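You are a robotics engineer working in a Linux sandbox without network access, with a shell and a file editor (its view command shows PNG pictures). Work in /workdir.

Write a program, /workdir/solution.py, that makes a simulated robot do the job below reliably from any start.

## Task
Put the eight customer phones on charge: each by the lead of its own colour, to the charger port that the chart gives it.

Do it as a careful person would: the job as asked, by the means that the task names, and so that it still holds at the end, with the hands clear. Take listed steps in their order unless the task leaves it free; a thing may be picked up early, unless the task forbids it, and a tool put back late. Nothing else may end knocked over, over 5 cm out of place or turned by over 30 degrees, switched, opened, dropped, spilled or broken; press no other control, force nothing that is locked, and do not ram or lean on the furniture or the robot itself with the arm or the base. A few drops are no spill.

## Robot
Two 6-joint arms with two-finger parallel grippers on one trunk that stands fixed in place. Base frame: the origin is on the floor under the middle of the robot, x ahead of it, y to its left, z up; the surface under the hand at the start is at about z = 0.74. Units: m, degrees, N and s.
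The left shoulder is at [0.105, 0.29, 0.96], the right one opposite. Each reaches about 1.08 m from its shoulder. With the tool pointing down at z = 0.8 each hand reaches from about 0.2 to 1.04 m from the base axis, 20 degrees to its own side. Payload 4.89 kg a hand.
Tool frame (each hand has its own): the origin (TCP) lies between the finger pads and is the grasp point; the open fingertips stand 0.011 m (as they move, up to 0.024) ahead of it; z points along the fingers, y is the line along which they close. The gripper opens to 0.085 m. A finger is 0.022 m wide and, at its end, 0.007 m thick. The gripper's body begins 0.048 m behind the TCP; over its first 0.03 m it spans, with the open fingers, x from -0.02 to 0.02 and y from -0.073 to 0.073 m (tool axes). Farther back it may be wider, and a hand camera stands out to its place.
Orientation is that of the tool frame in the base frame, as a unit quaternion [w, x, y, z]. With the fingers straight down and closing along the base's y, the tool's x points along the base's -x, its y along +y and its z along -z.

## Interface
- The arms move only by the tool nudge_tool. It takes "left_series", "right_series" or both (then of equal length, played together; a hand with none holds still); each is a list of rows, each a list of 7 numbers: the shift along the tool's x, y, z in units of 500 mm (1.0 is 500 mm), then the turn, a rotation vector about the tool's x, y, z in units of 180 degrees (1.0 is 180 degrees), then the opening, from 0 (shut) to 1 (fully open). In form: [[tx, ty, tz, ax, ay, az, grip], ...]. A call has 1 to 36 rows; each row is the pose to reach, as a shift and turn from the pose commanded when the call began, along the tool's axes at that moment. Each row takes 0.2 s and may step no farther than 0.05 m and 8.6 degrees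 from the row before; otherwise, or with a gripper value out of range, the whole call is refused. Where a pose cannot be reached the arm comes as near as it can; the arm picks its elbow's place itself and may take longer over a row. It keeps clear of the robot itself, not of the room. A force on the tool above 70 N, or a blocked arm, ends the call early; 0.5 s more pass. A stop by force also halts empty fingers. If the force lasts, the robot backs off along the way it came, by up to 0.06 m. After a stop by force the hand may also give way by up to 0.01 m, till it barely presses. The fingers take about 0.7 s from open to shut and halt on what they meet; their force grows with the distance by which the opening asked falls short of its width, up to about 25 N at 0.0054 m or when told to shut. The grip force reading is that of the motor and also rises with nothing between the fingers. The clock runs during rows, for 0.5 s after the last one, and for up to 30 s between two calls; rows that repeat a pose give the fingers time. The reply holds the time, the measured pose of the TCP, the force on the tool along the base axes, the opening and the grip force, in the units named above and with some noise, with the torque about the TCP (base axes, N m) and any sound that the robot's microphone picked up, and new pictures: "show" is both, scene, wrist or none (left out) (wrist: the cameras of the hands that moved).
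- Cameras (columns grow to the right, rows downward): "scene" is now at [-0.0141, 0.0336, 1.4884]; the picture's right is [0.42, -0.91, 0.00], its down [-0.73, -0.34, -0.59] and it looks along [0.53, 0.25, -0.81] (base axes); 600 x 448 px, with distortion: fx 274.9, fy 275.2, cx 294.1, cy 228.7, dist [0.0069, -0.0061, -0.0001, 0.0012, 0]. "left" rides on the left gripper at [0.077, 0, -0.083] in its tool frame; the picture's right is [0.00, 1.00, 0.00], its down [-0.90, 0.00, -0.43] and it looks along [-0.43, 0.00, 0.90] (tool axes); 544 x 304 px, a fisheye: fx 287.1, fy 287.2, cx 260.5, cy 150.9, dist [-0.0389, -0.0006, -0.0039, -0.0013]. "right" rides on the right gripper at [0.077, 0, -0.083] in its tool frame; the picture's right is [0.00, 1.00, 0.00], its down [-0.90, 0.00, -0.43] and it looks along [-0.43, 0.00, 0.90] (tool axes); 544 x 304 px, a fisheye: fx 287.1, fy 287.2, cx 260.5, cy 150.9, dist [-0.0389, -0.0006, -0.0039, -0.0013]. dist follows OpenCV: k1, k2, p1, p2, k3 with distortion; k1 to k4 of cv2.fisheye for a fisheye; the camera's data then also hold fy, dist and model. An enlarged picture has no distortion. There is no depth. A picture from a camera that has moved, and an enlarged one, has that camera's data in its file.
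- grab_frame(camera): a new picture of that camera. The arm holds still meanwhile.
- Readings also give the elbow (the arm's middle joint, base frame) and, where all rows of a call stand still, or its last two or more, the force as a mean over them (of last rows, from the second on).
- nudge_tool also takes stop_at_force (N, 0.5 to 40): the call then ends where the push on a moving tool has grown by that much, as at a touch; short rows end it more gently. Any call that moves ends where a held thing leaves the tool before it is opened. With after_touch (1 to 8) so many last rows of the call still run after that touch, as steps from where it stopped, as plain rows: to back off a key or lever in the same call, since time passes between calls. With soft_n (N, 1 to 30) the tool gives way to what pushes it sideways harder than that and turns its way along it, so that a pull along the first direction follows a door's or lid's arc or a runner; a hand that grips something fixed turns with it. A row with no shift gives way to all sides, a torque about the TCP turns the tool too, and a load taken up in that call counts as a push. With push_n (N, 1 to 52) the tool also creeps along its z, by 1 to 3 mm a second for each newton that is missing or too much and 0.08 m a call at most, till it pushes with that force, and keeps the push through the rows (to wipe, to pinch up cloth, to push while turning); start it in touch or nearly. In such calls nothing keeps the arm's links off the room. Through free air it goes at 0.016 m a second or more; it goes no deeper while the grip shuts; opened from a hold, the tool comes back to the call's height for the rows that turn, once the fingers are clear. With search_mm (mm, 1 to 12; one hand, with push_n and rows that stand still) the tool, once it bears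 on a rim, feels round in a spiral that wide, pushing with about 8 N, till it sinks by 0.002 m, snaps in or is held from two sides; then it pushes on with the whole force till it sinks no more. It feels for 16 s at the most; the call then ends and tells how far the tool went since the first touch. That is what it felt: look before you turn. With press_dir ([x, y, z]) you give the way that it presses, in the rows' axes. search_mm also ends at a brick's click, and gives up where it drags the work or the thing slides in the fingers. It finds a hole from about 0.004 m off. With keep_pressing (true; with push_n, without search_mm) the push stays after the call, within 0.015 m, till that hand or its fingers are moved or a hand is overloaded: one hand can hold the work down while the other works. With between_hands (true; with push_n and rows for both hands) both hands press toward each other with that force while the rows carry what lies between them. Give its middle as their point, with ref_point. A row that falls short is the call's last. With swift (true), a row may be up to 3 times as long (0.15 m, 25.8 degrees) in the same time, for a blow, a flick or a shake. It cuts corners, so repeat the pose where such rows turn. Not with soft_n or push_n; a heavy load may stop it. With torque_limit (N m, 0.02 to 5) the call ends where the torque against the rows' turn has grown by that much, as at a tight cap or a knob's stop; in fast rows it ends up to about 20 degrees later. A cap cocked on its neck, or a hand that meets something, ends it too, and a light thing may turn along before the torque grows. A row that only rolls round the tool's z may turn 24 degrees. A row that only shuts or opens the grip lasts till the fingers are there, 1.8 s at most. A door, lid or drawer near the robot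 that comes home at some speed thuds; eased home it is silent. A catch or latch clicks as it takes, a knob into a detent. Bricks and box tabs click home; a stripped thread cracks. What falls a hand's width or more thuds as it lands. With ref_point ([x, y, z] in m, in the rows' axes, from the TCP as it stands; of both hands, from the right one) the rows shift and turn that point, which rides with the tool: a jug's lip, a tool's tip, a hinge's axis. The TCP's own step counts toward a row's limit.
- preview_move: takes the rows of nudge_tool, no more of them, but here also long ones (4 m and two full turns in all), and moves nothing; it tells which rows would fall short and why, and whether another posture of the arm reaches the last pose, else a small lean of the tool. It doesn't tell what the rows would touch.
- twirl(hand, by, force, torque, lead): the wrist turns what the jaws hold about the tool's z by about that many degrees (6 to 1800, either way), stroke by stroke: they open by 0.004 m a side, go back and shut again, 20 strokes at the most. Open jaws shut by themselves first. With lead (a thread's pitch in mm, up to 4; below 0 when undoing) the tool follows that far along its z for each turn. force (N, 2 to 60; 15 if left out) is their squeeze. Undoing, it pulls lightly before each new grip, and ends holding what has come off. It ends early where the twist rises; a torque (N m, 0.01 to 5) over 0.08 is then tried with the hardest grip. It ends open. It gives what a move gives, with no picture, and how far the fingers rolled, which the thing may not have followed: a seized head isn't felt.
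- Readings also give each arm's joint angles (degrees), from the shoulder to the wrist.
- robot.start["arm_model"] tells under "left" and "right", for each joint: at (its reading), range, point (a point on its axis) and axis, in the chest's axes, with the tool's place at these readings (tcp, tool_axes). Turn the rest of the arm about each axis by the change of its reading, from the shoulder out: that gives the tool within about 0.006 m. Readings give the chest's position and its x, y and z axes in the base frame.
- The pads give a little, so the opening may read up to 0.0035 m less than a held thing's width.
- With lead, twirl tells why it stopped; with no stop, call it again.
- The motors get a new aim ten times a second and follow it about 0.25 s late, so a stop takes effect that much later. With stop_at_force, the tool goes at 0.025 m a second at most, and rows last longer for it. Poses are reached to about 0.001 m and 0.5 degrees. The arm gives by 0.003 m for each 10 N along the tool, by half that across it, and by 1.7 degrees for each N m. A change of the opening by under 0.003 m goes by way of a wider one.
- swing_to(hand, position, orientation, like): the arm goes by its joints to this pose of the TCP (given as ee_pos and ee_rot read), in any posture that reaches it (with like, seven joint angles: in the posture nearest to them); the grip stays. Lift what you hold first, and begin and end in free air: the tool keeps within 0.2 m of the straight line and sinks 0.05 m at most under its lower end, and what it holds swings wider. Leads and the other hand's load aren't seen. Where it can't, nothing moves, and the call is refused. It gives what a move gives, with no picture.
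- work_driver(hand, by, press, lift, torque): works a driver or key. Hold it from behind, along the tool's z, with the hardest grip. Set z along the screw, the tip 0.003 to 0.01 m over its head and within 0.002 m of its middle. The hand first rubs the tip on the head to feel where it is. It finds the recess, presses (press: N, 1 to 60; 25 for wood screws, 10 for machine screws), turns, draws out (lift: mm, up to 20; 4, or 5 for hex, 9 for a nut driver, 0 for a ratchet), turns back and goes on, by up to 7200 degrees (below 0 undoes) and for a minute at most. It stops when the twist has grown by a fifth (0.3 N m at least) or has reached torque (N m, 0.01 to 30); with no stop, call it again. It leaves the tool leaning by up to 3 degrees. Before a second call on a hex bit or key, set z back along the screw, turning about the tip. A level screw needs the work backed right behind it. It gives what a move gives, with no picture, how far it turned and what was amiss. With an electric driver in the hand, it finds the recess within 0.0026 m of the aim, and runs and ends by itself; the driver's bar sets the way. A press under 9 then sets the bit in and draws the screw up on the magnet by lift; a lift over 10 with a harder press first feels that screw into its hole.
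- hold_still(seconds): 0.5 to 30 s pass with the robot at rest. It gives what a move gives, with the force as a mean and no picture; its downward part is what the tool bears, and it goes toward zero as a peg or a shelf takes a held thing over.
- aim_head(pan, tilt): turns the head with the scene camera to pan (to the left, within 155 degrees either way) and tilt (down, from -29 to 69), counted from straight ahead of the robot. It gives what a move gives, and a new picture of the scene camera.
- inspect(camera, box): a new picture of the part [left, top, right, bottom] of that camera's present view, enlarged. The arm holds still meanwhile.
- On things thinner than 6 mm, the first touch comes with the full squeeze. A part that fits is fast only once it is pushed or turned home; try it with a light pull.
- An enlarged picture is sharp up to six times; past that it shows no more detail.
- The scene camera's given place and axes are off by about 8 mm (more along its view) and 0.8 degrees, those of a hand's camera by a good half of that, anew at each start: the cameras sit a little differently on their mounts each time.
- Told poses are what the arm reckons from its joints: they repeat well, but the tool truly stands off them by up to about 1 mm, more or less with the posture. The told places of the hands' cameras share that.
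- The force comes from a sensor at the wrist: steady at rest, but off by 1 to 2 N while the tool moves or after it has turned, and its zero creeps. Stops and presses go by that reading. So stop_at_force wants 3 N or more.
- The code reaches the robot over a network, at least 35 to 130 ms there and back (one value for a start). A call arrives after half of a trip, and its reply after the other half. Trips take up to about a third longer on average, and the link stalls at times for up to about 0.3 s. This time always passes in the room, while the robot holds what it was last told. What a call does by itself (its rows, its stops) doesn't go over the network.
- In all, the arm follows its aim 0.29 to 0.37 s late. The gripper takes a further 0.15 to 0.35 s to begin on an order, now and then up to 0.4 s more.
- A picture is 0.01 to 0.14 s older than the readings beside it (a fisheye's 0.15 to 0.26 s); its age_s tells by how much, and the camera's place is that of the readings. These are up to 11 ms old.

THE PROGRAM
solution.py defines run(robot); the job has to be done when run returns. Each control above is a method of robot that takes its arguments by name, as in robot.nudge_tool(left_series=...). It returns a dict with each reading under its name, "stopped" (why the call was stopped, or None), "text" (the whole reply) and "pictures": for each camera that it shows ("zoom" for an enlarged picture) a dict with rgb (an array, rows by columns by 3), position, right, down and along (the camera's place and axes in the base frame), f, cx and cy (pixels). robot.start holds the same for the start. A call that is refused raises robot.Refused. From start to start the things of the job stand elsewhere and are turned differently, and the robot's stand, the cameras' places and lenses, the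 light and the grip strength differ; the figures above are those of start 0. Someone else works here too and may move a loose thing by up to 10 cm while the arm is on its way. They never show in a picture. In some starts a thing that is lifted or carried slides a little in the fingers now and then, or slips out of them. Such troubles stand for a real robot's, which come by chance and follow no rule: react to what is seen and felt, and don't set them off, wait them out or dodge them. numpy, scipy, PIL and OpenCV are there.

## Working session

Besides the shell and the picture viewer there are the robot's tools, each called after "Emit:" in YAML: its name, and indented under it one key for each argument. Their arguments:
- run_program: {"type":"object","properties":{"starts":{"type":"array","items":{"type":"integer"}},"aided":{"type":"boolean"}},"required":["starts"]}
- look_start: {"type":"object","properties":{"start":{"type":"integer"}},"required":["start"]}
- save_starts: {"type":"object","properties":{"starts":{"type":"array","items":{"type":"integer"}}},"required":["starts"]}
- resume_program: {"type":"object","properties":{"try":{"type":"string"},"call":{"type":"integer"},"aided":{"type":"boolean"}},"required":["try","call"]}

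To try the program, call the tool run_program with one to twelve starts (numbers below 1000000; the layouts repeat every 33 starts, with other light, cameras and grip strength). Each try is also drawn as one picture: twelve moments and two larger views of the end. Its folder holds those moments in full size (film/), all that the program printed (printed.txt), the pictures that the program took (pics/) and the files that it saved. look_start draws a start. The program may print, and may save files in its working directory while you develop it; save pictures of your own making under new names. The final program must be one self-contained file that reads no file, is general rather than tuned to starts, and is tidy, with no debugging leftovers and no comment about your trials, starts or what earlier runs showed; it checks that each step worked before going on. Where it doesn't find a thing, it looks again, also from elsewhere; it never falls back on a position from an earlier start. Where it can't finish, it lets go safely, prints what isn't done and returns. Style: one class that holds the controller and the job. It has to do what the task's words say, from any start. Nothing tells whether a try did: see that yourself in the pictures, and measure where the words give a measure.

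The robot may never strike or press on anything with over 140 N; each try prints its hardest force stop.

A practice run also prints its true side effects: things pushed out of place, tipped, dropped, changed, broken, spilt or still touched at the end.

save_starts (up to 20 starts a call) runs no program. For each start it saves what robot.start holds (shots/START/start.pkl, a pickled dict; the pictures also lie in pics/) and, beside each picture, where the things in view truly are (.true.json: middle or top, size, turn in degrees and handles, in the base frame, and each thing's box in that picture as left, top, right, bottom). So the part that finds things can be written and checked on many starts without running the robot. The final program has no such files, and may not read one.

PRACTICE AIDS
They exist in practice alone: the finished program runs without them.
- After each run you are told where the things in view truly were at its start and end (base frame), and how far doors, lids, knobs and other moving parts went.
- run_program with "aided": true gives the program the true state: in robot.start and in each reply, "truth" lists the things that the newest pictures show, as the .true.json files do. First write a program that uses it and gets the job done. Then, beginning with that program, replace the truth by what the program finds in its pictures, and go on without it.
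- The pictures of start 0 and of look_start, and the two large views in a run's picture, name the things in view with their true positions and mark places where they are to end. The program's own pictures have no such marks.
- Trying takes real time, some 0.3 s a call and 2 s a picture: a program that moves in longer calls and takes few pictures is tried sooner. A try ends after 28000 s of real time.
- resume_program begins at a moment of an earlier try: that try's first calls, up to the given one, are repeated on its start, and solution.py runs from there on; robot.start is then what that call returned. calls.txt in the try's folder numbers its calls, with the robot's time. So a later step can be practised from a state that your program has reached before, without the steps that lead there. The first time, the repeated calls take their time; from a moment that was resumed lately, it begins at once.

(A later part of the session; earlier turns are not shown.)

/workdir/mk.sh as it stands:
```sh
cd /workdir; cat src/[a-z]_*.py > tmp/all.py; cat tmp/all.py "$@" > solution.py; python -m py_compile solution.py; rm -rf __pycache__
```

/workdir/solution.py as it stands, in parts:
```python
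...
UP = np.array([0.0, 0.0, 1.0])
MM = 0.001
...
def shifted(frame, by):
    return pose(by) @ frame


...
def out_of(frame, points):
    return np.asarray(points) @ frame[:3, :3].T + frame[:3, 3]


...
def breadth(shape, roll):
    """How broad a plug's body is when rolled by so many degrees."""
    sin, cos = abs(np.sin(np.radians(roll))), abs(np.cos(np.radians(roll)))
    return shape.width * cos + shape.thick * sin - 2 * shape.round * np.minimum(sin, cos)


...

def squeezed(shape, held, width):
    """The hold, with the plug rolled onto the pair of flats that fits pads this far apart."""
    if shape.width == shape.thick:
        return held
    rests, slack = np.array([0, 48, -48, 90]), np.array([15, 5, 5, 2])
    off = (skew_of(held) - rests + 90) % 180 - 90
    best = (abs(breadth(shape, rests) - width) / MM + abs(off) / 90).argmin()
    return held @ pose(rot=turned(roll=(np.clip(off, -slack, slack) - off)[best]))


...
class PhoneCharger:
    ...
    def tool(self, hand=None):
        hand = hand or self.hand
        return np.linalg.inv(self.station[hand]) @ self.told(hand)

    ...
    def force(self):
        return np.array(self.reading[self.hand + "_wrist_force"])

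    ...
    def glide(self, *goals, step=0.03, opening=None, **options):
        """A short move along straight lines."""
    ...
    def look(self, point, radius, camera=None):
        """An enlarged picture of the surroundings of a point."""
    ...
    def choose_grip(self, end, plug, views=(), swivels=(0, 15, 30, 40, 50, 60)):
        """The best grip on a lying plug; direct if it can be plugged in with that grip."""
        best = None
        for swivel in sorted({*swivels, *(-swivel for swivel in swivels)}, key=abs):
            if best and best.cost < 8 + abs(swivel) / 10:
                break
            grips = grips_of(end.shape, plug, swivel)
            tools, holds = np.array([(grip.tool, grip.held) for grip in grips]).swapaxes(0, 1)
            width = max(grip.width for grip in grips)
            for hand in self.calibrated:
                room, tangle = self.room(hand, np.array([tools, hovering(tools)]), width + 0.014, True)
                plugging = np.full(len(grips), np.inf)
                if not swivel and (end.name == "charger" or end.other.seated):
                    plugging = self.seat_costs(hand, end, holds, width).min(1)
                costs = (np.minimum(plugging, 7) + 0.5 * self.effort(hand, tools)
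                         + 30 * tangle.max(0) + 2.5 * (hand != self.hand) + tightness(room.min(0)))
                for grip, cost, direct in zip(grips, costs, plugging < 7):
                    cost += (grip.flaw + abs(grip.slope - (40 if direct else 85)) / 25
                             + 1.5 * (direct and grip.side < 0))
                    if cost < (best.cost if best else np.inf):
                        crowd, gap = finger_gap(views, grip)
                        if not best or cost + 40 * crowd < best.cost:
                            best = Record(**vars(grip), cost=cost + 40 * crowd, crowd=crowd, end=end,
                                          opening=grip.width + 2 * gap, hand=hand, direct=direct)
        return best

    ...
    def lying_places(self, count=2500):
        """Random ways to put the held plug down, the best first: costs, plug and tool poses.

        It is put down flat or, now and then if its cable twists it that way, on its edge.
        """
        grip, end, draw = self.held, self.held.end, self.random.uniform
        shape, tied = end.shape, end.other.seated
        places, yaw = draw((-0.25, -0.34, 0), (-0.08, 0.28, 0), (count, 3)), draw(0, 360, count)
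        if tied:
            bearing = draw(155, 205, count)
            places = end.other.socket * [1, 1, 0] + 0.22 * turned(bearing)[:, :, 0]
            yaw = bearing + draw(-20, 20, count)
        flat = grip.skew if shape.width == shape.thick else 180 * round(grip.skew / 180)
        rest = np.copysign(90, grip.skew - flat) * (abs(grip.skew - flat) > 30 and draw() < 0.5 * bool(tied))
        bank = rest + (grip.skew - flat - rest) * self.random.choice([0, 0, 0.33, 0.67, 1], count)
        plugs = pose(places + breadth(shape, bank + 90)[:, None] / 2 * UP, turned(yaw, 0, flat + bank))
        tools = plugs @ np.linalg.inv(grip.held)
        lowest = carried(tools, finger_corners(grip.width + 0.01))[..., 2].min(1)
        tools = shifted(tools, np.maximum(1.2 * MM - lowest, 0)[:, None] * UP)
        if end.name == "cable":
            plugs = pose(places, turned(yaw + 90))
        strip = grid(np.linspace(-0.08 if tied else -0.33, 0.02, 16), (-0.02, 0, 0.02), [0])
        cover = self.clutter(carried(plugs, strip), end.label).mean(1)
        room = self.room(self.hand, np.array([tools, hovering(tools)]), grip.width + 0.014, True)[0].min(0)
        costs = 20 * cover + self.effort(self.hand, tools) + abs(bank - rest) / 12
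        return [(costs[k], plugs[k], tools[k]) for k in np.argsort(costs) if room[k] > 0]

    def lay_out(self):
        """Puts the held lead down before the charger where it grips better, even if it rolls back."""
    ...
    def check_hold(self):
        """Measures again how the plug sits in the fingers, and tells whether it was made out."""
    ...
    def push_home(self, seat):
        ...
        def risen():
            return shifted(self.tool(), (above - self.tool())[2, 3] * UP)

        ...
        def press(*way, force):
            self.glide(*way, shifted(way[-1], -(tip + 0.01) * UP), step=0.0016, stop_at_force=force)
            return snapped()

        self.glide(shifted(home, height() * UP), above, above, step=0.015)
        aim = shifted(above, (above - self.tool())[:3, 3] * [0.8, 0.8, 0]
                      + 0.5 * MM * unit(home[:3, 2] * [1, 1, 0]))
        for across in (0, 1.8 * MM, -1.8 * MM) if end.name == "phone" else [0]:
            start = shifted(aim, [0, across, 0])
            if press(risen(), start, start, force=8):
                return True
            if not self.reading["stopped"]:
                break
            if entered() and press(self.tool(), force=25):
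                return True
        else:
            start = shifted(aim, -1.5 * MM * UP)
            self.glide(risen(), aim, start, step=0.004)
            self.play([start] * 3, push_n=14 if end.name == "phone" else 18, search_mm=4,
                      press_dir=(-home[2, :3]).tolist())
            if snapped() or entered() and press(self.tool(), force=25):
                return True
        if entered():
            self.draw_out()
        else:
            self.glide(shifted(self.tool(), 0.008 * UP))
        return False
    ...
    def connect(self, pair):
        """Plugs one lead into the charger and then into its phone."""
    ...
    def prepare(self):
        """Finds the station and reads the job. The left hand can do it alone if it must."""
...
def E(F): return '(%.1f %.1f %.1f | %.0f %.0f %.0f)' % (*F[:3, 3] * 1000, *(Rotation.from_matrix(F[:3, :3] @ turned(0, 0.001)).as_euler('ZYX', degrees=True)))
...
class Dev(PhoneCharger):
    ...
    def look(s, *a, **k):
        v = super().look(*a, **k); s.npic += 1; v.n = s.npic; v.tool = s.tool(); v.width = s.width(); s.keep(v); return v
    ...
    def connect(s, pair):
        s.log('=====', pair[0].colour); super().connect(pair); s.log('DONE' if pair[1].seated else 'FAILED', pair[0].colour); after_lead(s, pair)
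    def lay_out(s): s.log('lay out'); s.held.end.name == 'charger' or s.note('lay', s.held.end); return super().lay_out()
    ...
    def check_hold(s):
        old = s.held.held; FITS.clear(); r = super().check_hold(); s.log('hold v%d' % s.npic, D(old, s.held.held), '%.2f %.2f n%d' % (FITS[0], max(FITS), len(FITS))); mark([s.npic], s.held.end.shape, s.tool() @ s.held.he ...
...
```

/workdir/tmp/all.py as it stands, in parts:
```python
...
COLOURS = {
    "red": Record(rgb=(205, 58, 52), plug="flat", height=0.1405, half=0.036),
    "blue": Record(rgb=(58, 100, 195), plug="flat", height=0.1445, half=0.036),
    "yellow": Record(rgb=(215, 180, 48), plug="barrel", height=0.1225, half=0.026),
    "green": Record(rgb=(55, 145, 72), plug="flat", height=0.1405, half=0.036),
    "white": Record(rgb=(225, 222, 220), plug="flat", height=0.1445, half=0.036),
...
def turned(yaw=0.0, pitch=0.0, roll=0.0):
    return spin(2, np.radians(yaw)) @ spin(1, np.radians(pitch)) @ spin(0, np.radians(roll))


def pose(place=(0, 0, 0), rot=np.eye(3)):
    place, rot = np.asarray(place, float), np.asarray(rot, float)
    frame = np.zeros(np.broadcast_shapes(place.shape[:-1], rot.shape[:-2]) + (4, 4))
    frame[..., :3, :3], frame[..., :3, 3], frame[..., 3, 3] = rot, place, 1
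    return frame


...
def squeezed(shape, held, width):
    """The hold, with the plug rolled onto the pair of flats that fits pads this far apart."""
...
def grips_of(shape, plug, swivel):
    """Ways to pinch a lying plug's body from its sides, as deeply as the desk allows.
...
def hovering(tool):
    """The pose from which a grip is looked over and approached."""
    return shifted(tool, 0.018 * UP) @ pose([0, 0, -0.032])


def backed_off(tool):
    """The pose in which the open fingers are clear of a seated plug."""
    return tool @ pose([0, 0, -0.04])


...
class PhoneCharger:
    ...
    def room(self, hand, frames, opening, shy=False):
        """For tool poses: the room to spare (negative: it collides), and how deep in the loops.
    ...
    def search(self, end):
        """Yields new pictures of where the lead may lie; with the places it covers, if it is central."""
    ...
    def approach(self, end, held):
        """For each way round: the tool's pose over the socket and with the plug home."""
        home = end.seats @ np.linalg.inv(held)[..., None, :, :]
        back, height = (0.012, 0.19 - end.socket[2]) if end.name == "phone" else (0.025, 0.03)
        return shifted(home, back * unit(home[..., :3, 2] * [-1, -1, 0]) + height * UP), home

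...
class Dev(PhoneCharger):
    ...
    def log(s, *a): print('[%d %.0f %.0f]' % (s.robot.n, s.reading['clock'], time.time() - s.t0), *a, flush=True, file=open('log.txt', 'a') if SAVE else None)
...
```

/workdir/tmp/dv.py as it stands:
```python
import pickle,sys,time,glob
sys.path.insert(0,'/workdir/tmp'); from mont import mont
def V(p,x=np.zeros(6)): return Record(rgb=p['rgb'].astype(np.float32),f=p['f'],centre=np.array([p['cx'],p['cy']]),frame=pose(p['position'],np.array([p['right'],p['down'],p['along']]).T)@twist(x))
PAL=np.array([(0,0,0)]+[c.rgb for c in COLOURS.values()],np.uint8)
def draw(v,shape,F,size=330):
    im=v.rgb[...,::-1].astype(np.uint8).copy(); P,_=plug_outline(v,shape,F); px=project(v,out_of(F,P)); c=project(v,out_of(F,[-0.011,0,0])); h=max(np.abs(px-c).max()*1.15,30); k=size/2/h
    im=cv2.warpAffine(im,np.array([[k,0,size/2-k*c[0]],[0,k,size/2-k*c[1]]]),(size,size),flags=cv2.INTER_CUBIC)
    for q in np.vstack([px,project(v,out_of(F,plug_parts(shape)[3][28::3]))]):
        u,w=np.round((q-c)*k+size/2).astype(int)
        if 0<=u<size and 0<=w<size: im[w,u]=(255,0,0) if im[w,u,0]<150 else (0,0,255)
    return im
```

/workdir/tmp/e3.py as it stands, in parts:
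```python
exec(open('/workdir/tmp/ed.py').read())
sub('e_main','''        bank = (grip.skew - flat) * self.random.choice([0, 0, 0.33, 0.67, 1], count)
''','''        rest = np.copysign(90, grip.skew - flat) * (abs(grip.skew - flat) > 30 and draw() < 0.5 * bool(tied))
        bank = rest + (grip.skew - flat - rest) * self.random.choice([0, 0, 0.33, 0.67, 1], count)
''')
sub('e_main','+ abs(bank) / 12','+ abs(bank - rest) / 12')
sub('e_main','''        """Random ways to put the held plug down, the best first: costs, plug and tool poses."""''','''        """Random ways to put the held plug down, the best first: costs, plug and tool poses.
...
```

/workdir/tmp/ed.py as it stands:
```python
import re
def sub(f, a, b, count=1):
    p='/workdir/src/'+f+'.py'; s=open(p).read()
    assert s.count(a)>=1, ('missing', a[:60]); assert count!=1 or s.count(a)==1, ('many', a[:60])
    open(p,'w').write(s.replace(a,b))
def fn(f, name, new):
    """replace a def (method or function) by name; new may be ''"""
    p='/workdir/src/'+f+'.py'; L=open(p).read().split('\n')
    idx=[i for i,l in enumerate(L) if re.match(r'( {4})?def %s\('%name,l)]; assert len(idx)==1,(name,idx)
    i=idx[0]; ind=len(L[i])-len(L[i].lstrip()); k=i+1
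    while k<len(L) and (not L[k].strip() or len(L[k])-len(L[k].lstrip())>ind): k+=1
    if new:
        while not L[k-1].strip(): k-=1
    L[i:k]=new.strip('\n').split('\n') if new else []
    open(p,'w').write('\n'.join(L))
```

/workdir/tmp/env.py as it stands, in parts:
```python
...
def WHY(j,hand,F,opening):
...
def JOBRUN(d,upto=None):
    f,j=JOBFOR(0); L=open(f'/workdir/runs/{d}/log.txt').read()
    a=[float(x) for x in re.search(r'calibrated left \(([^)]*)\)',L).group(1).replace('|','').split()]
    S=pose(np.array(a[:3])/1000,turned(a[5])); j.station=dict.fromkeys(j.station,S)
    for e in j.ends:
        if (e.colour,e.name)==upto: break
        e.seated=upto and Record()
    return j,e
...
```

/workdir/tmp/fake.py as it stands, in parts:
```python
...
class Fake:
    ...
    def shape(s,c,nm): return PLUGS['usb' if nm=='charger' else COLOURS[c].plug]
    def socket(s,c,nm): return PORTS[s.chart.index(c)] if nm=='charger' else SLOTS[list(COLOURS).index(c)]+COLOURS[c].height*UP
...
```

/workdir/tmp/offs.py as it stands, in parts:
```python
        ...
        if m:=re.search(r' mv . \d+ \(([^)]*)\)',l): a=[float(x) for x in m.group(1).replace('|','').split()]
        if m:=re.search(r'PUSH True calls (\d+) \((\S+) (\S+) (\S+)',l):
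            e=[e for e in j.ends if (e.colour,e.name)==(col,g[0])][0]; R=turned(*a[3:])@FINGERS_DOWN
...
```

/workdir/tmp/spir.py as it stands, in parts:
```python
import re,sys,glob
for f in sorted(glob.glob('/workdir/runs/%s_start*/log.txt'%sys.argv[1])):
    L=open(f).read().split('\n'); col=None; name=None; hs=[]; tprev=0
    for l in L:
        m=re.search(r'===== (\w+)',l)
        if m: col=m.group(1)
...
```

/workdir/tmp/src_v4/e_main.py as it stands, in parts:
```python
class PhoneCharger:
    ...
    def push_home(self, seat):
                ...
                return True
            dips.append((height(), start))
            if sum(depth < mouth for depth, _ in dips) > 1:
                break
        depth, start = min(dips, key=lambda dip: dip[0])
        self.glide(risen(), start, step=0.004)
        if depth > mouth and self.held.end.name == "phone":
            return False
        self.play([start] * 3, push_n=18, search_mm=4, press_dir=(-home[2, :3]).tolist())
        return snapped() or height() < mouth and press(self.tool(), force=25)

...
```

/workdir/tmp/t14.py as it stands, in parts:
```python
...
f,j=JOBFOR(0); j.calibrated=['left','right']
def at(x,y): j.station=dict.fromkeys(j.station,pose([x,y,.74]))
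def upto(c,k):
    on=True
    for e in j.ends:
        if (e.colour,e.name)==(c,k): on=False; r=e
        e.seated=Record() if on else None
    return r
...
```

```bash
cd /workdir; sed -n 1,45p src/a_geom.py; sed -n 75,112p src/a_geom.py; grep -n "def tool_balls" -A32 src/a_geom.py
```

```text
"""Puts eight phones on charge, each by its own lead, to the port that the chart names."""
import re
from contextlib import suppress
from itertools import product
from types import SimpleNamespace as Record

import cv2
import numpy as np
from scipy import ndimage
from scipy.optimize import least_squares, linear_sum_assignment
from scipy.spatial import cKDTree
from scipy.spatial.transform import Rotation

HANDS = ("left", "right")
UP = np.array([0.0, 0.0, 1.0])
MM = 0.001

# The charging station in its own frame: the origin is on the desk under the middle of the
# row of ports, x runs toward the rack, y to the left. Boxes are (x0, x1, y0, y1, z0, z1).
DESK_HEIGHT = 0.74
PORTS = np.array([[0.0, 0.105 - 0.030 * i, 0.062] for i in range(8)])
LAMPS = PORTS + [0.017, 0.0, -0.0004]
SLOTS = np.array([[0.110, 0.119 - 0.034 * i, 0.0] for i in range(8)])
CHARGER = (-0.026, 0.026, -0.128, 0.128, 0.0, 0.062)
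RACK = (0.063, 0.157, -0.146, 0.146, 0.0, 0.050)
DESK = (-0.328, 0.47, -1.2, 0.388, -0.1, 0.0)
ICONS = np.array([[0.396 - 0.023 * i, y, 0.250 - 0.051 * i]
                  for y in (0.083, -0.119) for i in range(4)])
WALLS = [(-2.0, 2.0, 0.388, 2.0, -1.0, 2.0), (0.46, 2.0, -2.0, 2.0, -1.0, 2.0)]
CHART = [(0.284 + 0.45 * low, 0.47, -0.217, 0.217, low, high)
         for low, high in ((0.058, 0.09), (0.09, 0.13), (0.13, 0.2), (0.2, 0.4))]
FURNITURE = [
    CHARGER, RACK, *CHART,
    (-0.012, 0.012, -0.144, 0.144, 0.0, 0.008),  # the charger's lugs
    (0.307, 0.47, 0.162, 0.178, 0.0, 0.06),      # the chart's feet
    (0.307, 0.47, -0.178, -0.162, 0.0, 0.06),
    (-0.08, 0.47, -0.56, -0.42, 0.0, 0.11),      # someone else's work
    (-0.08, 0.47, -1.2, -0.55, 0.0, 0.36)]
SEARCH_SPOTS = np.array([[x, y, 0.0] for x, y in (
    (0.19, 0.21), (-0.09, 0.21), (-0.19, 0.0), (-0.08, -0.24), (0.19, -0.23), (0.25, 0.0),
    (-0.22, 0.24), (-0.22, -0.27))])

# Plugs in their own frame: the origin is the middle of the body's front face, x runs toward
# the metal tip, y along the wide side. The tip's sections are (x, width, thickness, rounding);
# the fingers stay behind the front face by the setback.
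# The right arm; the left one is its mirror image.
ARM_BASE = np.array([0.06, -0.42, 0.96])
UPPER_ARM, FOREARM, WRIST_SIDE, WRIST_AHEAD, TOOL_LENGTH = 0.425, 0.392, 0.134, 0.1, 0.2421
JOINT_LOW = np.radians([-165, -90, 9, -60, 18, -171])
JOINT_HIGH = np.radians([165, 108, 158, 268, 162, 171])
MIRROR = np.diag([1.0, -1.0, 1.0])
FINGERS_DOWN = np.diag([-1.0, 1.0, -1.0])
FULL_OPENING = 0.085
FINGER_TIP, FINGER_HALF, FINGER_THICK = 0.0232, 0.011, 0.0075
SLOPES = (30, 35, 42, 50, 58, 65, 72, 79, 85, 90, 96, 102, 108, 113, 118, 125, 135)
HAND_CAMERA = np.array([0.077, 0.0, -0.083])
HAND_CAMERA_AXES = np.array([[0.0, -0.903, -0.4297], [1.0, 0.0, 0.0], [0.0, -0.4297, 0.903]])
TRUNK = [(-0.3, 0.15, -0.5, 0.5, 0.0, 0.81), (-0.3, 0.09, -0.1, 0.1, 0.0, 1.6)]
PARKED = {"left": (0.38, 0.38, 1.38), "right": (0.42, -0.36, 1.2)}


# ---------------------------------------------------------------- geometry and kinematics

def unit(v):
    return v / np.linalg.norm(v, axis=-1, keepdims=True)


def spin(axis, angle):
    """Rotation matrices about a coordinate axis, by angles in radians."""
    angle = np.asarray(angle, float)
    i, j = (axis + 1) % 3, (axis + 2) % 3
    rot = np.zeros(angle.shape + (3, 3))
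    rot[..., axis, axis] = 1
    rot[..., i, i] = rot[..., j, j] = np.cos(angle)
    rot[..., j, i] = np.sin(angle)
    rot[..., i, j] = -np.sin(angle)
    return rot


def turned(yaw=0.0, pitch=0.0, roll=0.0):
    return spin(2, np.radians(yaw)) @ spin(1, np.radians(pitch)) @ spin(0, np.radians(roll))


183:def tool_balls(opening):
184-    """Balls (x, y, z, radius) that cover the gripper and its camera; 12 for the pads first."""
185-    half = opening / 2
186-    balls = [(x, side * (half + 0.0035), z, 0.0045)
187-             for x, side, z in product((-0.007, 0.007), (-1, 1), (0.0185, 0.004, -0.010))]
188-    for side in (-1, 1):
189-        balls += [(0, side * (half + 0.017), -0.026, 0.016),
190-                  (0, side * (0.040 + half / 3), -0.048, 0.019),
191-                  (0, side * (0.045 + half / 4), -0.068, 0.020), (0, side * 0.020, -0.060, 0.021),
192-                  (0, side * 0.022, -0.088, 0.028)]
193-    balls += [(0, 0, z, 0.041) for z in (-0.108, -0.135, -0.165, -0.195, -0.225)]
194-    balls += [(0, 0, -0.255, 0.050), (0.083, 0, -0.094, 0.020), (0.055, 0, -0.108, 0.012),
195-              (-0.042, 0, -0.085, 0.021), (-0.042, 0, -0.100, 0.021)]
196-    return np.array(balls)
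197-
198-
199-def arm_balls(hand, joints):
200-    """Balls that cover the arm's links: 8 for the wrist first. Gives centres and radii."""
201-    q1, q2, q3, q4 = np.moveaxis(joints[..., :4], -1, 0)
202-    base = spin(2, q1)
203-    side = base[..., 1]
204-    upper, fore, ahead = ((base @ spin(1, q))[..., 2]
205-                          for q in (q2, q2 + q3, q2 + q3 - q4 + np.pi / 2))
206-    elbow = UPPER_ARM * upper + 0.007 * side
207-    wrist = elbow + FOREARM * fore
208-    balls = [(wrist + s * side, 0.044) for s in (-0.018, 0.02, 0.055, 0.09)]
209-    balls += [(wrist + 0.127 * side + s * ahead, 0.044) for s in (-0.018, 0.02, 0.05, 0.08)]
210-    balls += [(elbow + s * fore, 0.044) for s in np.linspace(0.06, 0.35, 7)]
211-    balls += [(elbow + s * side, 0.062) for s in (0.015, 0.08, 0.145)]
212-    balls += [(0.138 * side + s * upper, 0.062) for s in np.linspace(0, 0.36, 6)]
213-    balls += [(0.07 * side, 0.065)] + [(0 * side - s * UP, 0.075) for s in (0, 0.07, 0.14)]
214-    centres = np.stack([centre for centre, _ in balls], -2) + ARM_BASE
215-    return centres @ MIRROR if hand == "left" else centres, np.array([r for _, r in balls])
```

```bash
cd /workdir; cat tmp/t14.py; cat > tmp/t17.py <<'E'
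exec(open('tmp/env.py').read())
exec(open('tmp/t14.py').read().split('\nfor ')[0].split('\n',1)[1])
E
python tmp/t14.py | head -60
```

```text
exec(open('tmp/env.py').read())
f,j=JOBFOR(0); j.calibrated=['left','right']
def at(x,y): j.station=dict.fromkeys(j.station,pose([x,y,.74]))
def upto(c,k):
    on=True
    for e in j.ends:
        if (e.colour,e.name)==(c,k): on=False; r=e
        e.seated=Record() if on else None
    return r
if __name__=='__main__':
  print('cost of best hold per roll 0/42/-42/90 ; L left R right; side+ side-')
  for x,y in [(.528,.204),(.528,.354),(.628,.204),(.678,.204),(.678,.304),(.678,.354)]:
    at(x,y); print(x,y)
    for hand in HANDS:
      j.hand=hand; out=[]
      for c in COLOURS:
        e=upto(c,'phone'); s=''
        for roll in (0,42,-42,90) if COLOURS[c].plug=='flat' else [0]:
            plug=pose([-.2,0,breadth(e.shape,roll+90)/2],turned(180,0,roll)); gs=grips_of(e.shape,plug,0)
            cost=j.seat_costs(hand,e,np.array([squeezed(e.shape,g.held,g.width) for g in gs]),gs[0].width).min(1)
            for side in(1,-1):
                m=min(k for k,g in zip(cost,gs) if g.side==side); s+='%d'%m if m<9.5 else '#' if np.isfinite(m) else '.'
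            s+=' '
        out.append(c[:2]+' '+s)
      print('  ',hand[0],'| '.join(out))
cost of best hold per roll 0/42/-42/90 ; L left R right; side+ side-
0.528 0.204
   l re 00 00 00 21 | bl 00 00 00 22 | ye 00 | gr 00 00 00 22 | wh 00 00 00 22 | or 00 | pu 00 00 00 22 | pi 00 00 00 22 
   r re 00 .. 0. 22 | bl 00 .. 0. 22 | ye 00 | gr 00 00 0# .. | wh 00 00 00 ## | or 00 | pu 00 00 00 32 | pi 00 00 00 22 
0.528 0.354
   l re 00 00 00 11 | bl 00 00 00 22 | ye 00 | gr 00 00 00 22 | wh 00 00 00 22 | or 00 | pu 00 00 00 22 | pi 00 00 00 22 
   r re #0 .. 0. .. | bl 00 .. 0. .. | ye 00 | gr 00 .. 0. 22 | wh 00 .. 0. 22 | or 00 | pu 00 .. 0. ## | pi 00 00 0# .# 
0.628 0.204
   l re 00 00 00 21 | bl 00 00 00 22 | ye 00 | gr 00 00 00 22 | wh 00 00 00 22 | or 00 | pu 00 44 00 22 | pi 00 ## 00 22 
   r re 00 .. 0# 22 | bl 00 .. 06 22 | ye 00 | gr 00 .. 00 22 | wh 00 .. 00 22 | or 00 | pu 00 44 00 22 | pi 00 00 00 22 
0.678 0.204
   l re 00 00 00 2. | bl 00 00 00 2. | ye 00 | gr 00 44 00 2. | wh 00 ## 00 2# | or 00 | pu 00 44 00 22 | pi 00 ## 00 22 
   r re #0 .. 03 .. | bl 00 .. 00 22 | ye 00 | gr 00 .. 00 22 | wh 00 .. 00 22 | or 00 | pu 00 ## 00 22 | pi 00 ## 00 22 
0.678 0.304
   l re 00 00 00 22 | bl 00 00 00 26 | ye 00 | gr 00 00 00 2. | wh 00 00 00 2. | or 00 | pu 00 44 00 2. | pi 00 ## 00 2# 
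   r re .. .. .. .. | bl .. .. 0. .. | ye 11 | gr #0 .. 02 .. | wh 00 .. 00 22 | or 00 | pu 00 .. 00 22 | pi 00 .. 00 22 
0.678 0.354
   l re 00 00 00 22 | bl 00 00 00 22 | ye 00 | gr 00 00 00 2# | wh 00 00 00 2. | or 00 | pu 00 00 00 2. | pi 00 ## 00 2. 
   r re .. .. .. .. | bl .. .. .. .. | ye 4# | gr .. .. 0. .. | wh .. .. 0# .. | or 00 | pu ## .. 00 22 | pi ## .. 00 22 
```

```bash
cd /workdir; cat > tmp/t17.py <<'E'
# why a tied plug has no direct grip: per slope  pickroom/seatroom
__name__='x'; exec(open('tmp/t14.py').read())
def cases(run):
    for f in sorted(glob.glob('/workdir/runs/%s_start*/log.txt'%run)):
        L=open(f).read(); a=[float(x) for x in re.search(r'calibrated left \(([^)]*)\)',L).group(1).replace('|','').split()]
        tied=False
        for l in L.split('\n'):
            m=re.search(r'===== (\w+)',l)
            if m: col=m.group(1); tied=False; k=0
            if 'PUSH True' in l: tied=True
            if 'UNPLUG' in l or 'CHECK' in l: tied=False
            m=re.search(r'measured \[.*\] \(([^)]*)\)',l)
            if m: p=[float(x) for x in m.group(1).replace('|','').split()]
            m=re.search(r'GRIP phone (\w+) direct (\d)',l)
            if m and tied: yield f.split('/')[-2][9:],a,col,k,p,int(m.group(2)); k+=1
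if len(sys.argv)>2:
  for name,a,col,k,p,d in cases(sys.argv[1]):
    if '%s:%s:%d'%(name,col,k) not in sys.argv[2:]: continue
    at(a[0]/1000,a[1]/1000); e=upto(col,'phone'); plug=pose(np.array(p[:3])/1000,turned(*p[3:])); j.hand='left'
    print(name,col,p)
    gs=grips_of(e.shape,plug,0); gs=[g for g in gs if g.skew==gs[0].skew]
    for g in sorted(gs,key=lambda g:(-g.side,g.slope)):
        if g.slope>80: continue
        h=squeezed(e.shape,g.held,.0109); b,home=j.approach(e,h); r=j.room('left',np.array([b,home,backed_off(home)]),.019)[0]; i=r.min(0).argmax(); w=r[:,i].argmin()
        print('  ',g.side,g.slope,WHY(j,'left',g.tool,g.width+.014),WHY(j,'left',hovering(g.tool),g.width+.014),'shy%.0f'%(1000*j.room('left',np.array([g.tool,hovering(g.tool)]),g.width+.014,True)[0].min()),'|',i,w,WHY(j,'left',[b,home,backed_off(home)][w][i],.019))
E
python tmp/t17.py 013 107:red:0 107:blue:0 118:green:0 102:white:1 112:green:2
```

```text
102 white [-205.9, -0.7, 5.1, -161.0, 14.0, 44.0]
   1 30 ok7 ok36 shy7 | 0 1 ok-7
   1 35 ok7 ok46 shy7 | 0 1 ok-8
   1 42 ok8 ok52 shy8 | 0 1 ok-10
   1 50 ok8 ok55 shy8 | 0 1 ok-10
   1 58 ok8 ok57 shy8 | 0 1 ok-8
   1 65 ok8 ok58 shy8 | 0 1 ok-7
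   1 72 ok8 ok58 shy8 | 0 1 ok-7
   1 79 ok7 ok57 shy7 | 0 2 ok-22
   -1 30 ok7 cam/charger-2 shy-2 | 0 1 ok-7
   -1 35 ok7 ok9 shy7 | 0 1 ok-8
   -1 42 ok8 ok27 shy8 | 0 1 ok-10
   -1 50 ok8 ok40 shy8 | 0 1 ok-10
   -1 58 ok8 ok57 shy8 | 0 1 ok-8
   -1 65 ok8 ok58 shy8 | 0 1 ok-7
   -1 72 ok8 ok58 shy8 | 0 1 ok-6
   -1 79 ok7 ok57 shy7 | 0 1 ok-10
107 red [-142.7, 44.3, 5.7, -151.0, -0.0, 43.0]
   1 30 body/charger-25,wrist/phones-12 conn/charger-23,body/phones-6 shy-25 | 0 1 ok3
   1 35 conn/charger-23,body/phones-7 conn/charger-11 shy-23 | 1 1 ok3
   1 42 conn/charger-19 ok1 shy-19 | 1 1 ok3
   1 50 conn/charger-6 ok11 shy-6 | 0 2 wrist/wall-34
   1 58 ok6 ok17 shy6 | 0 2 wrist/wall-45
   1 65 ok7 ok29 shy7 | 0 2 wrist/wall-53
   1 72 ok6 ok42 shy6 | 0 2 wrist/wall-60
   1 79 ok6 ok55 shy6 | 0 2 J5
   -1 30 J6 J6 shy-26 | 0 1 ok3
   -1 35 J6 J6 shy-31 | 1 1 ok3
   -1 42 cam/charger-32 cam/charger-19 shy-32 | 1 1 ok3
   -1 50 cam/charger-33 ok3 shy-33 | 0 2 wrist/wall-34
   -1 58 cam/charger-22 ok17 shy-22 | 0 2 wrist/wall-45
   -1 65 cam/charger-8 ok16 shy-8 | 0 2 wrist/wall-53
   -1 72 ok6 ok23 shy6 | 0 2 wrist/wall-60
   -1 79 ok6 ok36 shy6 | 0 2 J5
107 blue [-148.0, 66.9, 6.2, -163.0, 3.0, 46.0]
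   1 30 conn/charger-28,body/phones-28 conn/charger-16,body/phones-15 shy-41 | 1 1 ok3
   1 35 conn/charger-26,body/phones-11 conn/charger-5 shy-34 | 1 1 ok3
   1 42 conn/charger-19 ok-22 shy-25 | 0 1 ok-9
   1 50 conn/charger-4 ok-2 shy-14 | 0 1 ok-9
   1 58 ok7 ok15 shy-1 | 0 2 wrist/wall-13
   1 65 ok6 ok31 shy6 | 0 2 wrist/wall-22
   1 72 ok6 ok47 shy6 | 0 2 wrist/wall-31
   1 79 ok6 ok55 shy6 | 0 2 J5
   -1 30 J6 J6 shy-41 | 1 1 ok3
   -1 35 J6 J6 shy-38 | 1 1 ok3
   -1 42 J6 J6 shy-39 | 0 1 ok-9
   -1 50 J6 J6 shy-33 | 0 1 ok-9
   -1 58 J6 J6 shy-26 | 0 2 wrist/wall-13
   -1 65 J6 J6 shy-20 | 0 2 wrist/wall-22
   -1 72 J6 J6 shy-7 | 0 2 wrist/wall-31
   -1 79 J6 J6 shy-6 | 0 2 J5
112 green [-220.2, 47.6, 5.4, -176.0, -0.0, 32.0]
   1 30 body/phones-3 body/phones-7 shy-19 | 1 1 ok3
   1 35 ok-2 ok12 shy-2 | 1 1 ok3
   1 42 ok7 ok33 shy7 | 1 1 ok3
   1 50 ok7 ok49 shy7 | 1 1 ok3
   1 58 ok7 ok52 shy7 | 0 1 ok-16
   1 65 ok7 ok54 shy7 | 0 1 ok-14
   1 72 ok6 ok55 shy6 | 0 1 ok-12
   1 79 ok6 ok55 shy6 | 0 1 ok-11
   -1 30 J6 J6 shy-25 | 1 1 ok3
   -1 35 J6 J6 shy-17 | 1 1 ok3
   -1 42 J6 J6 shy-17 | 1 1 ok3
   -1 50 J6 J6 shy-17 | 1 1 ok3
   -1 58 J6 J6 shy-17 | 0 1 ok-16
   -1 65 J6 J6 shy-17 | 0 1 ok-14
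   -1 72 J6 J6 shy-17 | 0 1 ok-12
   -1 79 J6 J6 shy-17 | 0 1 ok-11
118 green [-152.2, -20.6, 4.7, -144.0, 0.0, 42.0]
   1 30 body/charger-14,body/phones-25 conn/charger-18,body/phones-6 shy-33 | 1 1 ok3
   1 35 conn/charger-4,body/phones-7 conn/charger-9 shy-23 | 1 1 ok3
   1 42 conn/charger-1 ok1 shy-4 | 0 1 ok-6
   1 50 ok7 ok12 shy7 | 0 1 ok-12
   1 58 ok7 ok28 shy7 | 0 1 ok-15
   1 65 ok7 ok42 shy7 | 0 1 ok-13
   1 72 ok6 ok55 shy6 | 0 2 wrist/wall-15
   1 79 ok6 ok55 shy6 | 0 2 wrist/wall-25
   -1 30 cam/desk-25,cam/charger-16,body/phones-25 cam/charger-40,body/phones-6 shy-40 | 1 1 ok3
   -1 35 cam/desk-13,cam/charger-19,body/phones-7 cam/charger-39 shy-39 | 1 1 ok3
   -1 42 cam/charger-19 cam/charger-19 shy-20 | 0 1 ok-6
   -1 50 cam/charger-16 ok-12 shy-16 | 0 1 ok-12
   -1 58 cam/charger-12 ok-4 shy-12 | 0 1 ok-15
   -1 65 cam/charger-1 ok9 shy-1 | 0 1 ok-13
   -1 72 ok6 ok27 shy6 | 0 2 wrist/wall-15
   -1 79 ok6 ok44 shy6 | 0 2 wrist/wall-25
```

```bash
cd /workdir; cat > tmp/t18.py <<'E'
import sys; A=sys.argv[1:]; sys.argv=sys.argv[:1]
exec(open('tmp/t17.py').read())
from collections import defaultdict
G=defaultdict(list)
for run in A:
  for name,a,col,k,p,d in cases(run):
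    if COLOURS[col].plug!='flat': continue
    y=upto(col,'charger').socket[1]*1000
    G[run,name,col].append((np.degrees(np.arctan2(p[1]-y,p[0]))%360,np.hypot(p[0],p[1]-y),p[3]%360,(p[5]+70)%180-70,d))
first=np.array([v[0] for v in G.values()])
print('first rolls',np.histogram(first[:,3],[-70,-20,20,68,110])[0],'direct',[round(first[(first[:,3]>a)&(first[:,3]<=b),4].mean(),2) for a,b in((-70,-20),(-20,20),(20,68),(68,110))])
for k,v in G.items():
    if len(v)>1: print(*k,' '.join('b%.0f r%.0f y%.0f [%.0f]%s;'%(*x[:4],'*'*x[4]) for x in v[:8]))
E
python tmp/t18.py 012 013
```

```text
first rolls [22 23 37 27] direct [np.float64(1.0), np.float64(0.91), np.float64(0.62), np.float64(0.63)]
012 2 red b207 r157 y217 [42]; b200 r205 y211 [42]*; b200 r205 y210 [43]*; b200 r205 y210 [42]*; b200 r205 y210 [43]*; b200 r205 y210 [43]*; b200 r205 y210 [42]*; b199 r205 y210 [44]*;
012 2 green b141 r196 y159 [42]; b156 r154 y200 [44]; b208 r123 y236 [47]; b175 r203 y191 [16]*;
012 21 pink b237 r125 y197 [102]*; b200 r184 y149 [34]*;
012 25 red b173 r150 y192 [41]*; b172 r150 y191 [42]*; b172 r151 y191 [41]*; b172 r151 y190 [41]*; b171 r151 y190 [42]*; b171 r152 y189 [41]*; b171 r152 y188 [42]*; b170 r152 y188 [41]*;
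012 29 blue b168 r130 y151 [-17]*; b209 r112 y224 [18]*;
012 29 purple b199 r99 y187 [76]; b152 r192 y156 [-37]*;
012 3 red b225 r180 y236 [43]; b202 r175 y219 [36]*; b187 r173 y155 [-68]*;
012 3 green b187 r200 y198 [43]*; b201 r220 y247 [65]*;
012 3 white b186 r168 y174 [-40]*; b189 r130 y240 [8]*;
012 3 purple b175 r183 y204 [37]*; b141 r128 y68 [-25]*;
012 8 green b197 r186 y218 [41]*; b122 r126 y100 [4]; b145 r167 y107 [30]*; b203 r90 y176 [37]; b141 r139 y94 [22]*;
013 101 blue b199 r73 y232 [79]; b205 r188 y220 [58]*;
013 101 green b186 r134 y188 [4]; b178 r206 y184 [-1]*;
013 101 purple b226 r249 y214 [52]; b204 r222 y182 [104]*;
013 102 white b183 r170 y230 [59]; b160 r219 y199 [44]; b155 r222 y193 [42]; b155 r221 y193 [42]; b155 r223 y193 [42]; b155 r223 y192 [40]; b190 r198 y227 [70]*;
013 102 purple b186 r111 y172 [85]; b150 r174 y147 [-37]*;
013 103 green b178 r118 y214 [48]*; b203 r136 y269 [94]*;
013 105 blue b188 r123 y202 [83]; b207 r205 y202 [43]*;
013 105 purple b227 r86 y220 [43]; b203 r173 y160 [-44]*;
013 105 pink b248 r240 y221 [37]*; b156 r183 y82 [41]*;
013 107 red b192 r146 y209 [43]; b234 r115 y253 [43]; b196 r138 y213 [43]; b176 r200 y188 [35]*; b239 r81 y286 [54]; b139 r190 y241 [16]; b196 r188 y255 [4]*;
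013 107 blue b194 r153 y197 [46]; b206 r169 y212 [35]; b219 r165 y227 [33]; b189 r215 y195 [25]*; b180 r206 y184 [32]*; b208 r179 y214 [33]*; b186 r209 y191 [16]*;
013 108 blue b204 r147 y213 [44]; b208 r206 y204 [42]*;
013 108 purple b205 r101 y191 [79]; b161 r182 y157 [-37]*;
013 112 blue b173 r142 y179 [94]; b194 r208 y188 [43]*;
013 112 green b189 r219 y193 [32]*; b169 r222 y176 [22]*; b179 r220 y184 [32]*; b164 r224 y168 [28]*; b176 r223 y185 [29]*; b165 r226 y170 [28]*; b177 r223 y188 [32]*; b166 r225 y171 [33]*;
013 112 white b212 r153 y199 [-56]*; b163 r63 y118 [63]; b169 r132 y240 [1]*;
013 114 green b192 r162 y199 [15]; b178 r179 y195 [24]*; b186 r162 y203 [42]*;
013 114 white b173 r235 y197 [84]*; b199 r92 y234 [13]; b204 r148 y244 [7]*; b229 r98 y265 [21];
013 114 purple b195 r74 y174 [46]; b183 r205 y180 [50]*;
013 114 pink b119 r140 y113 [108]; b156 r188 y143 [-42]*;
013 116 blue b187 r159 y191 [43]; b209 r203 y206 [45]*;
013 116 purple b216 r250 y226 [43]; b186 r223 y196 [41]; b172 r221 y169 [49]; b164 r220 y153 [75]*;
013 116 pink b198 r151 y170 [-41]*; b166 r134 y87 [6]*; b211 r135 y61 [42]; b171 r121 y60 [99]*; b204 r216 y174 [-53]*; b171 r95 y49 [70]*; b185 r204 y152 [-56]*; b167 r84 y47 [62]*;
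013 118 blue b187 r126 y187 [43]; b235 r171 y236 [9]; b204 r213 y206 [11]*;
013 118 green b203 r166 y216 [42]; b243 r112 y257 [66]; b247 r116 y244 [67]; b241 r117 y223 [58]; b173 r163 y163 [58]*; b187 r160 y173 [54]; b193 r176 y179 [48]; b201 r147 y188 [55];
013 118 purple b186 r100 y170 [84]; b159 r186 y155 [-37]*;
013 122 purple b182 r109 y166 [86]; b185 r208 y184 [-41]*;
013 124 green b216 r244 y222 [86]; b203 r220 y206 [88]*;
```

```bash
cd /workdir; rm -rf tmp/src_v5; cp -r src tmp/src_v5; cat tmp/main.py; cat > tmp/e1.py <<'E'
exec(open('/workdir/tmp/ed.py').read())
sub('e_main','''            tools, holds = np.array([(grip.tool, grip.held) for grip in grips]).swapaxes(0, 1)
''','''            tools, holds = np.array([(grip.tool, squeezed(end.shape, grip.held))
                                     for grip in grips]).swapaxes(0, 1)
''')
sub('d_grip','def squeezed(shape, held, width):','def squeezed(shape, held, width=None):')
sub('d_grip','''    best = (abs(breadth(shape, rests) - width) / MM + abs(off) / 90).argmin()
''','''    misfit = abs(breadth(shape, rests) - width) / MM if width else (0.05, 0, 0, 0)
    best = (misfit + abs(off) / 90).argmin()
''')
sub('e_main','''            bearing = draw(155, 205, count)
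            places = end.other.socket * [1, 1, 0] + 0.22 * turned(bearing)[:, :, 0]
            yaw = bearing + draw(-20, 20, count)
''','''            curl = self.curls(count)
            bearing = draw(155, 205, count) - curl / 3
            reach = 0.215 - abs(curl[:, None]) / 2000
            places, yaw = end.other.socket * [1, 1, 0] + reach * turned(bearing)[:, :, 0], bearing + curl
''')
sub('e_main','''        rest = np.copysign(90, grip.skew - flat) * (abs(grip.skew - flat) > 30 and draw() < 0.5 * bool(tied))
        bank = rest + (grip.skew - flat - rest) * self.random.choice([0, 0, 0.33, 0.67, 1], count)
''','''        bank = (grip.skew - flat) * self.random.choice([0, 0, 0.33, 0.67, 1], count)
''')
sub('e_main','abs(bank - rest) / 12','abs(bank) / 12')
sub('e_main','''            if press(risen(), start, start, force=8):
''','''            if press(risen(), start, start, force=18 if end.name == "phone" else 8):
''')
sub('e_main','''push_n=14 if end.name == "phone" else 18,''','push_n=18,')
E
python tmp/e1.py; cat > tmp/x1.py <<'E'
LIMIT = 700
def curls(s, count):
    g = s.held; lying = g.tool @ g.held
    sign = np.sign(np.cross(lying[:3, 3] - g.end.other.socket, lying[:3, 0])[2])
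    s.k = getattr(s, 'k', int(s.station['left'][0, 3] * 1e5)) + 1
    c = sign * (60, 30, -60, 90, 60)[s.k % 5]; s.log('CURL', c)
    return c + s.random.uniform(-5, 5, count)
Dev.curls = curls
_ins = Dev.insert
def insert(s):
    e = s.held.end; e.n = getattr(e, 'n', 0) + 1
    if e.name == 'phone' and e.shape.width > e.shape.thick and e.n < 3: return s.lay_out()
    return _ins(s)
Dev.insert = insert
_rel = Dev.release
def release(s, *a): s.log('RELEASE', E(s.tool() @ s.held.held)); return _rel(s, *a)
Dev.release = release
_push = Dev.push_home
def push_home(s, seat):
    end, held = s.held.end, s.held.held
    if end.name == 'phone' and not hasattr(end, 'x'):
        end.x = 1; tip, home = end.shape.tip[-1, 0], seat @ np.linalg.inv(held)
        above = shifted(home, (tip + 2.5 * MM) * UP); high = shifted(above, 0.008 * UP)
        def still(tag):
            s.glide(high, high, high, high, high, step=0.005); v = s.look(out_of(s.tool() @ held, [0, 0, 0]), 0.028); s.log('X still', tag, s.force(), 'v%d' % v.n)
        def where(): return ((s.tool() - home)[:3, 3] * 1000).round(1)
        s.glide(shifted(home, ((s.tool() - home)[2, 3]) * UP), step=0.015)
        still('free')
        for way in (1, -1):
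            s.glide(above, above, shifted(home, -0.006 * UP), step=0.0016, stop_at_force=8); s.log('X in', where(), 'snap' in s.reading['text'])
            low = s.tool()
            still('hang')
            s.glide(low, step=0.004)
            s.glide(shifted(low, [0, way * 0.014, 0]), step=0.0016, stop_at_force=5); s.log('X side', way, where(), s.force(), s.reading['stopped'])
            leant = shifted(s.tool(), [0, way * 1.5 * MM, 0])
            s.glide(leant, leant, leant); s.log('X leant', where(), s.force())
            s.glide(shifted(leant, 0.012 * UP), step=0.003); s.log('X risen', where(), s.force())
            still('after')
        s.pops = 0; s.check_hold()
    return _push(s, seat)
Dev.push_home = push_home
def main(job):
    job.prepare()
    for end in job.ends[:6:2]: job.connect((end, end.other))
E
sh mk.sh tmp/x1.py; python -c "import ast;ast.parse(open('solution.py').read())"; du -sh runs; df -h . | tail -1
```

```text
LIMIT = 1500
def after_lead(job, pair):
    if job.robot.n > getattr(job, 'shot', 0): v = job.look(np.array([0.02, 0.0, 0.1]), 0.3, 'scene'); job.log('scene v%d' % v.n); job.shot = job.robot.n
def main(job):
    try: job.run()
    except TimeoutError: job.log('TIMEOUT'); job.notes.append('TIMEOUT')
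    v = job.look(np.array((0.05, 0, 0.1)), 0.2, 'scene'); job.log('final scene v%d' % v.n); job.notes.append('|%.0f|' % job.reading['clock'])
4.5G	runs
/dev/vda        252G  6.0G   76G   8% /
```

```bash
cd /workdir; sed -i 's/ends\[:6:2\]/ends[:8:2]/; s/LIMIT = 700/LIMIT = 850/' tmp/x1.py; sh mk.sh tmp/x1.py
```

```text
(no output)
```

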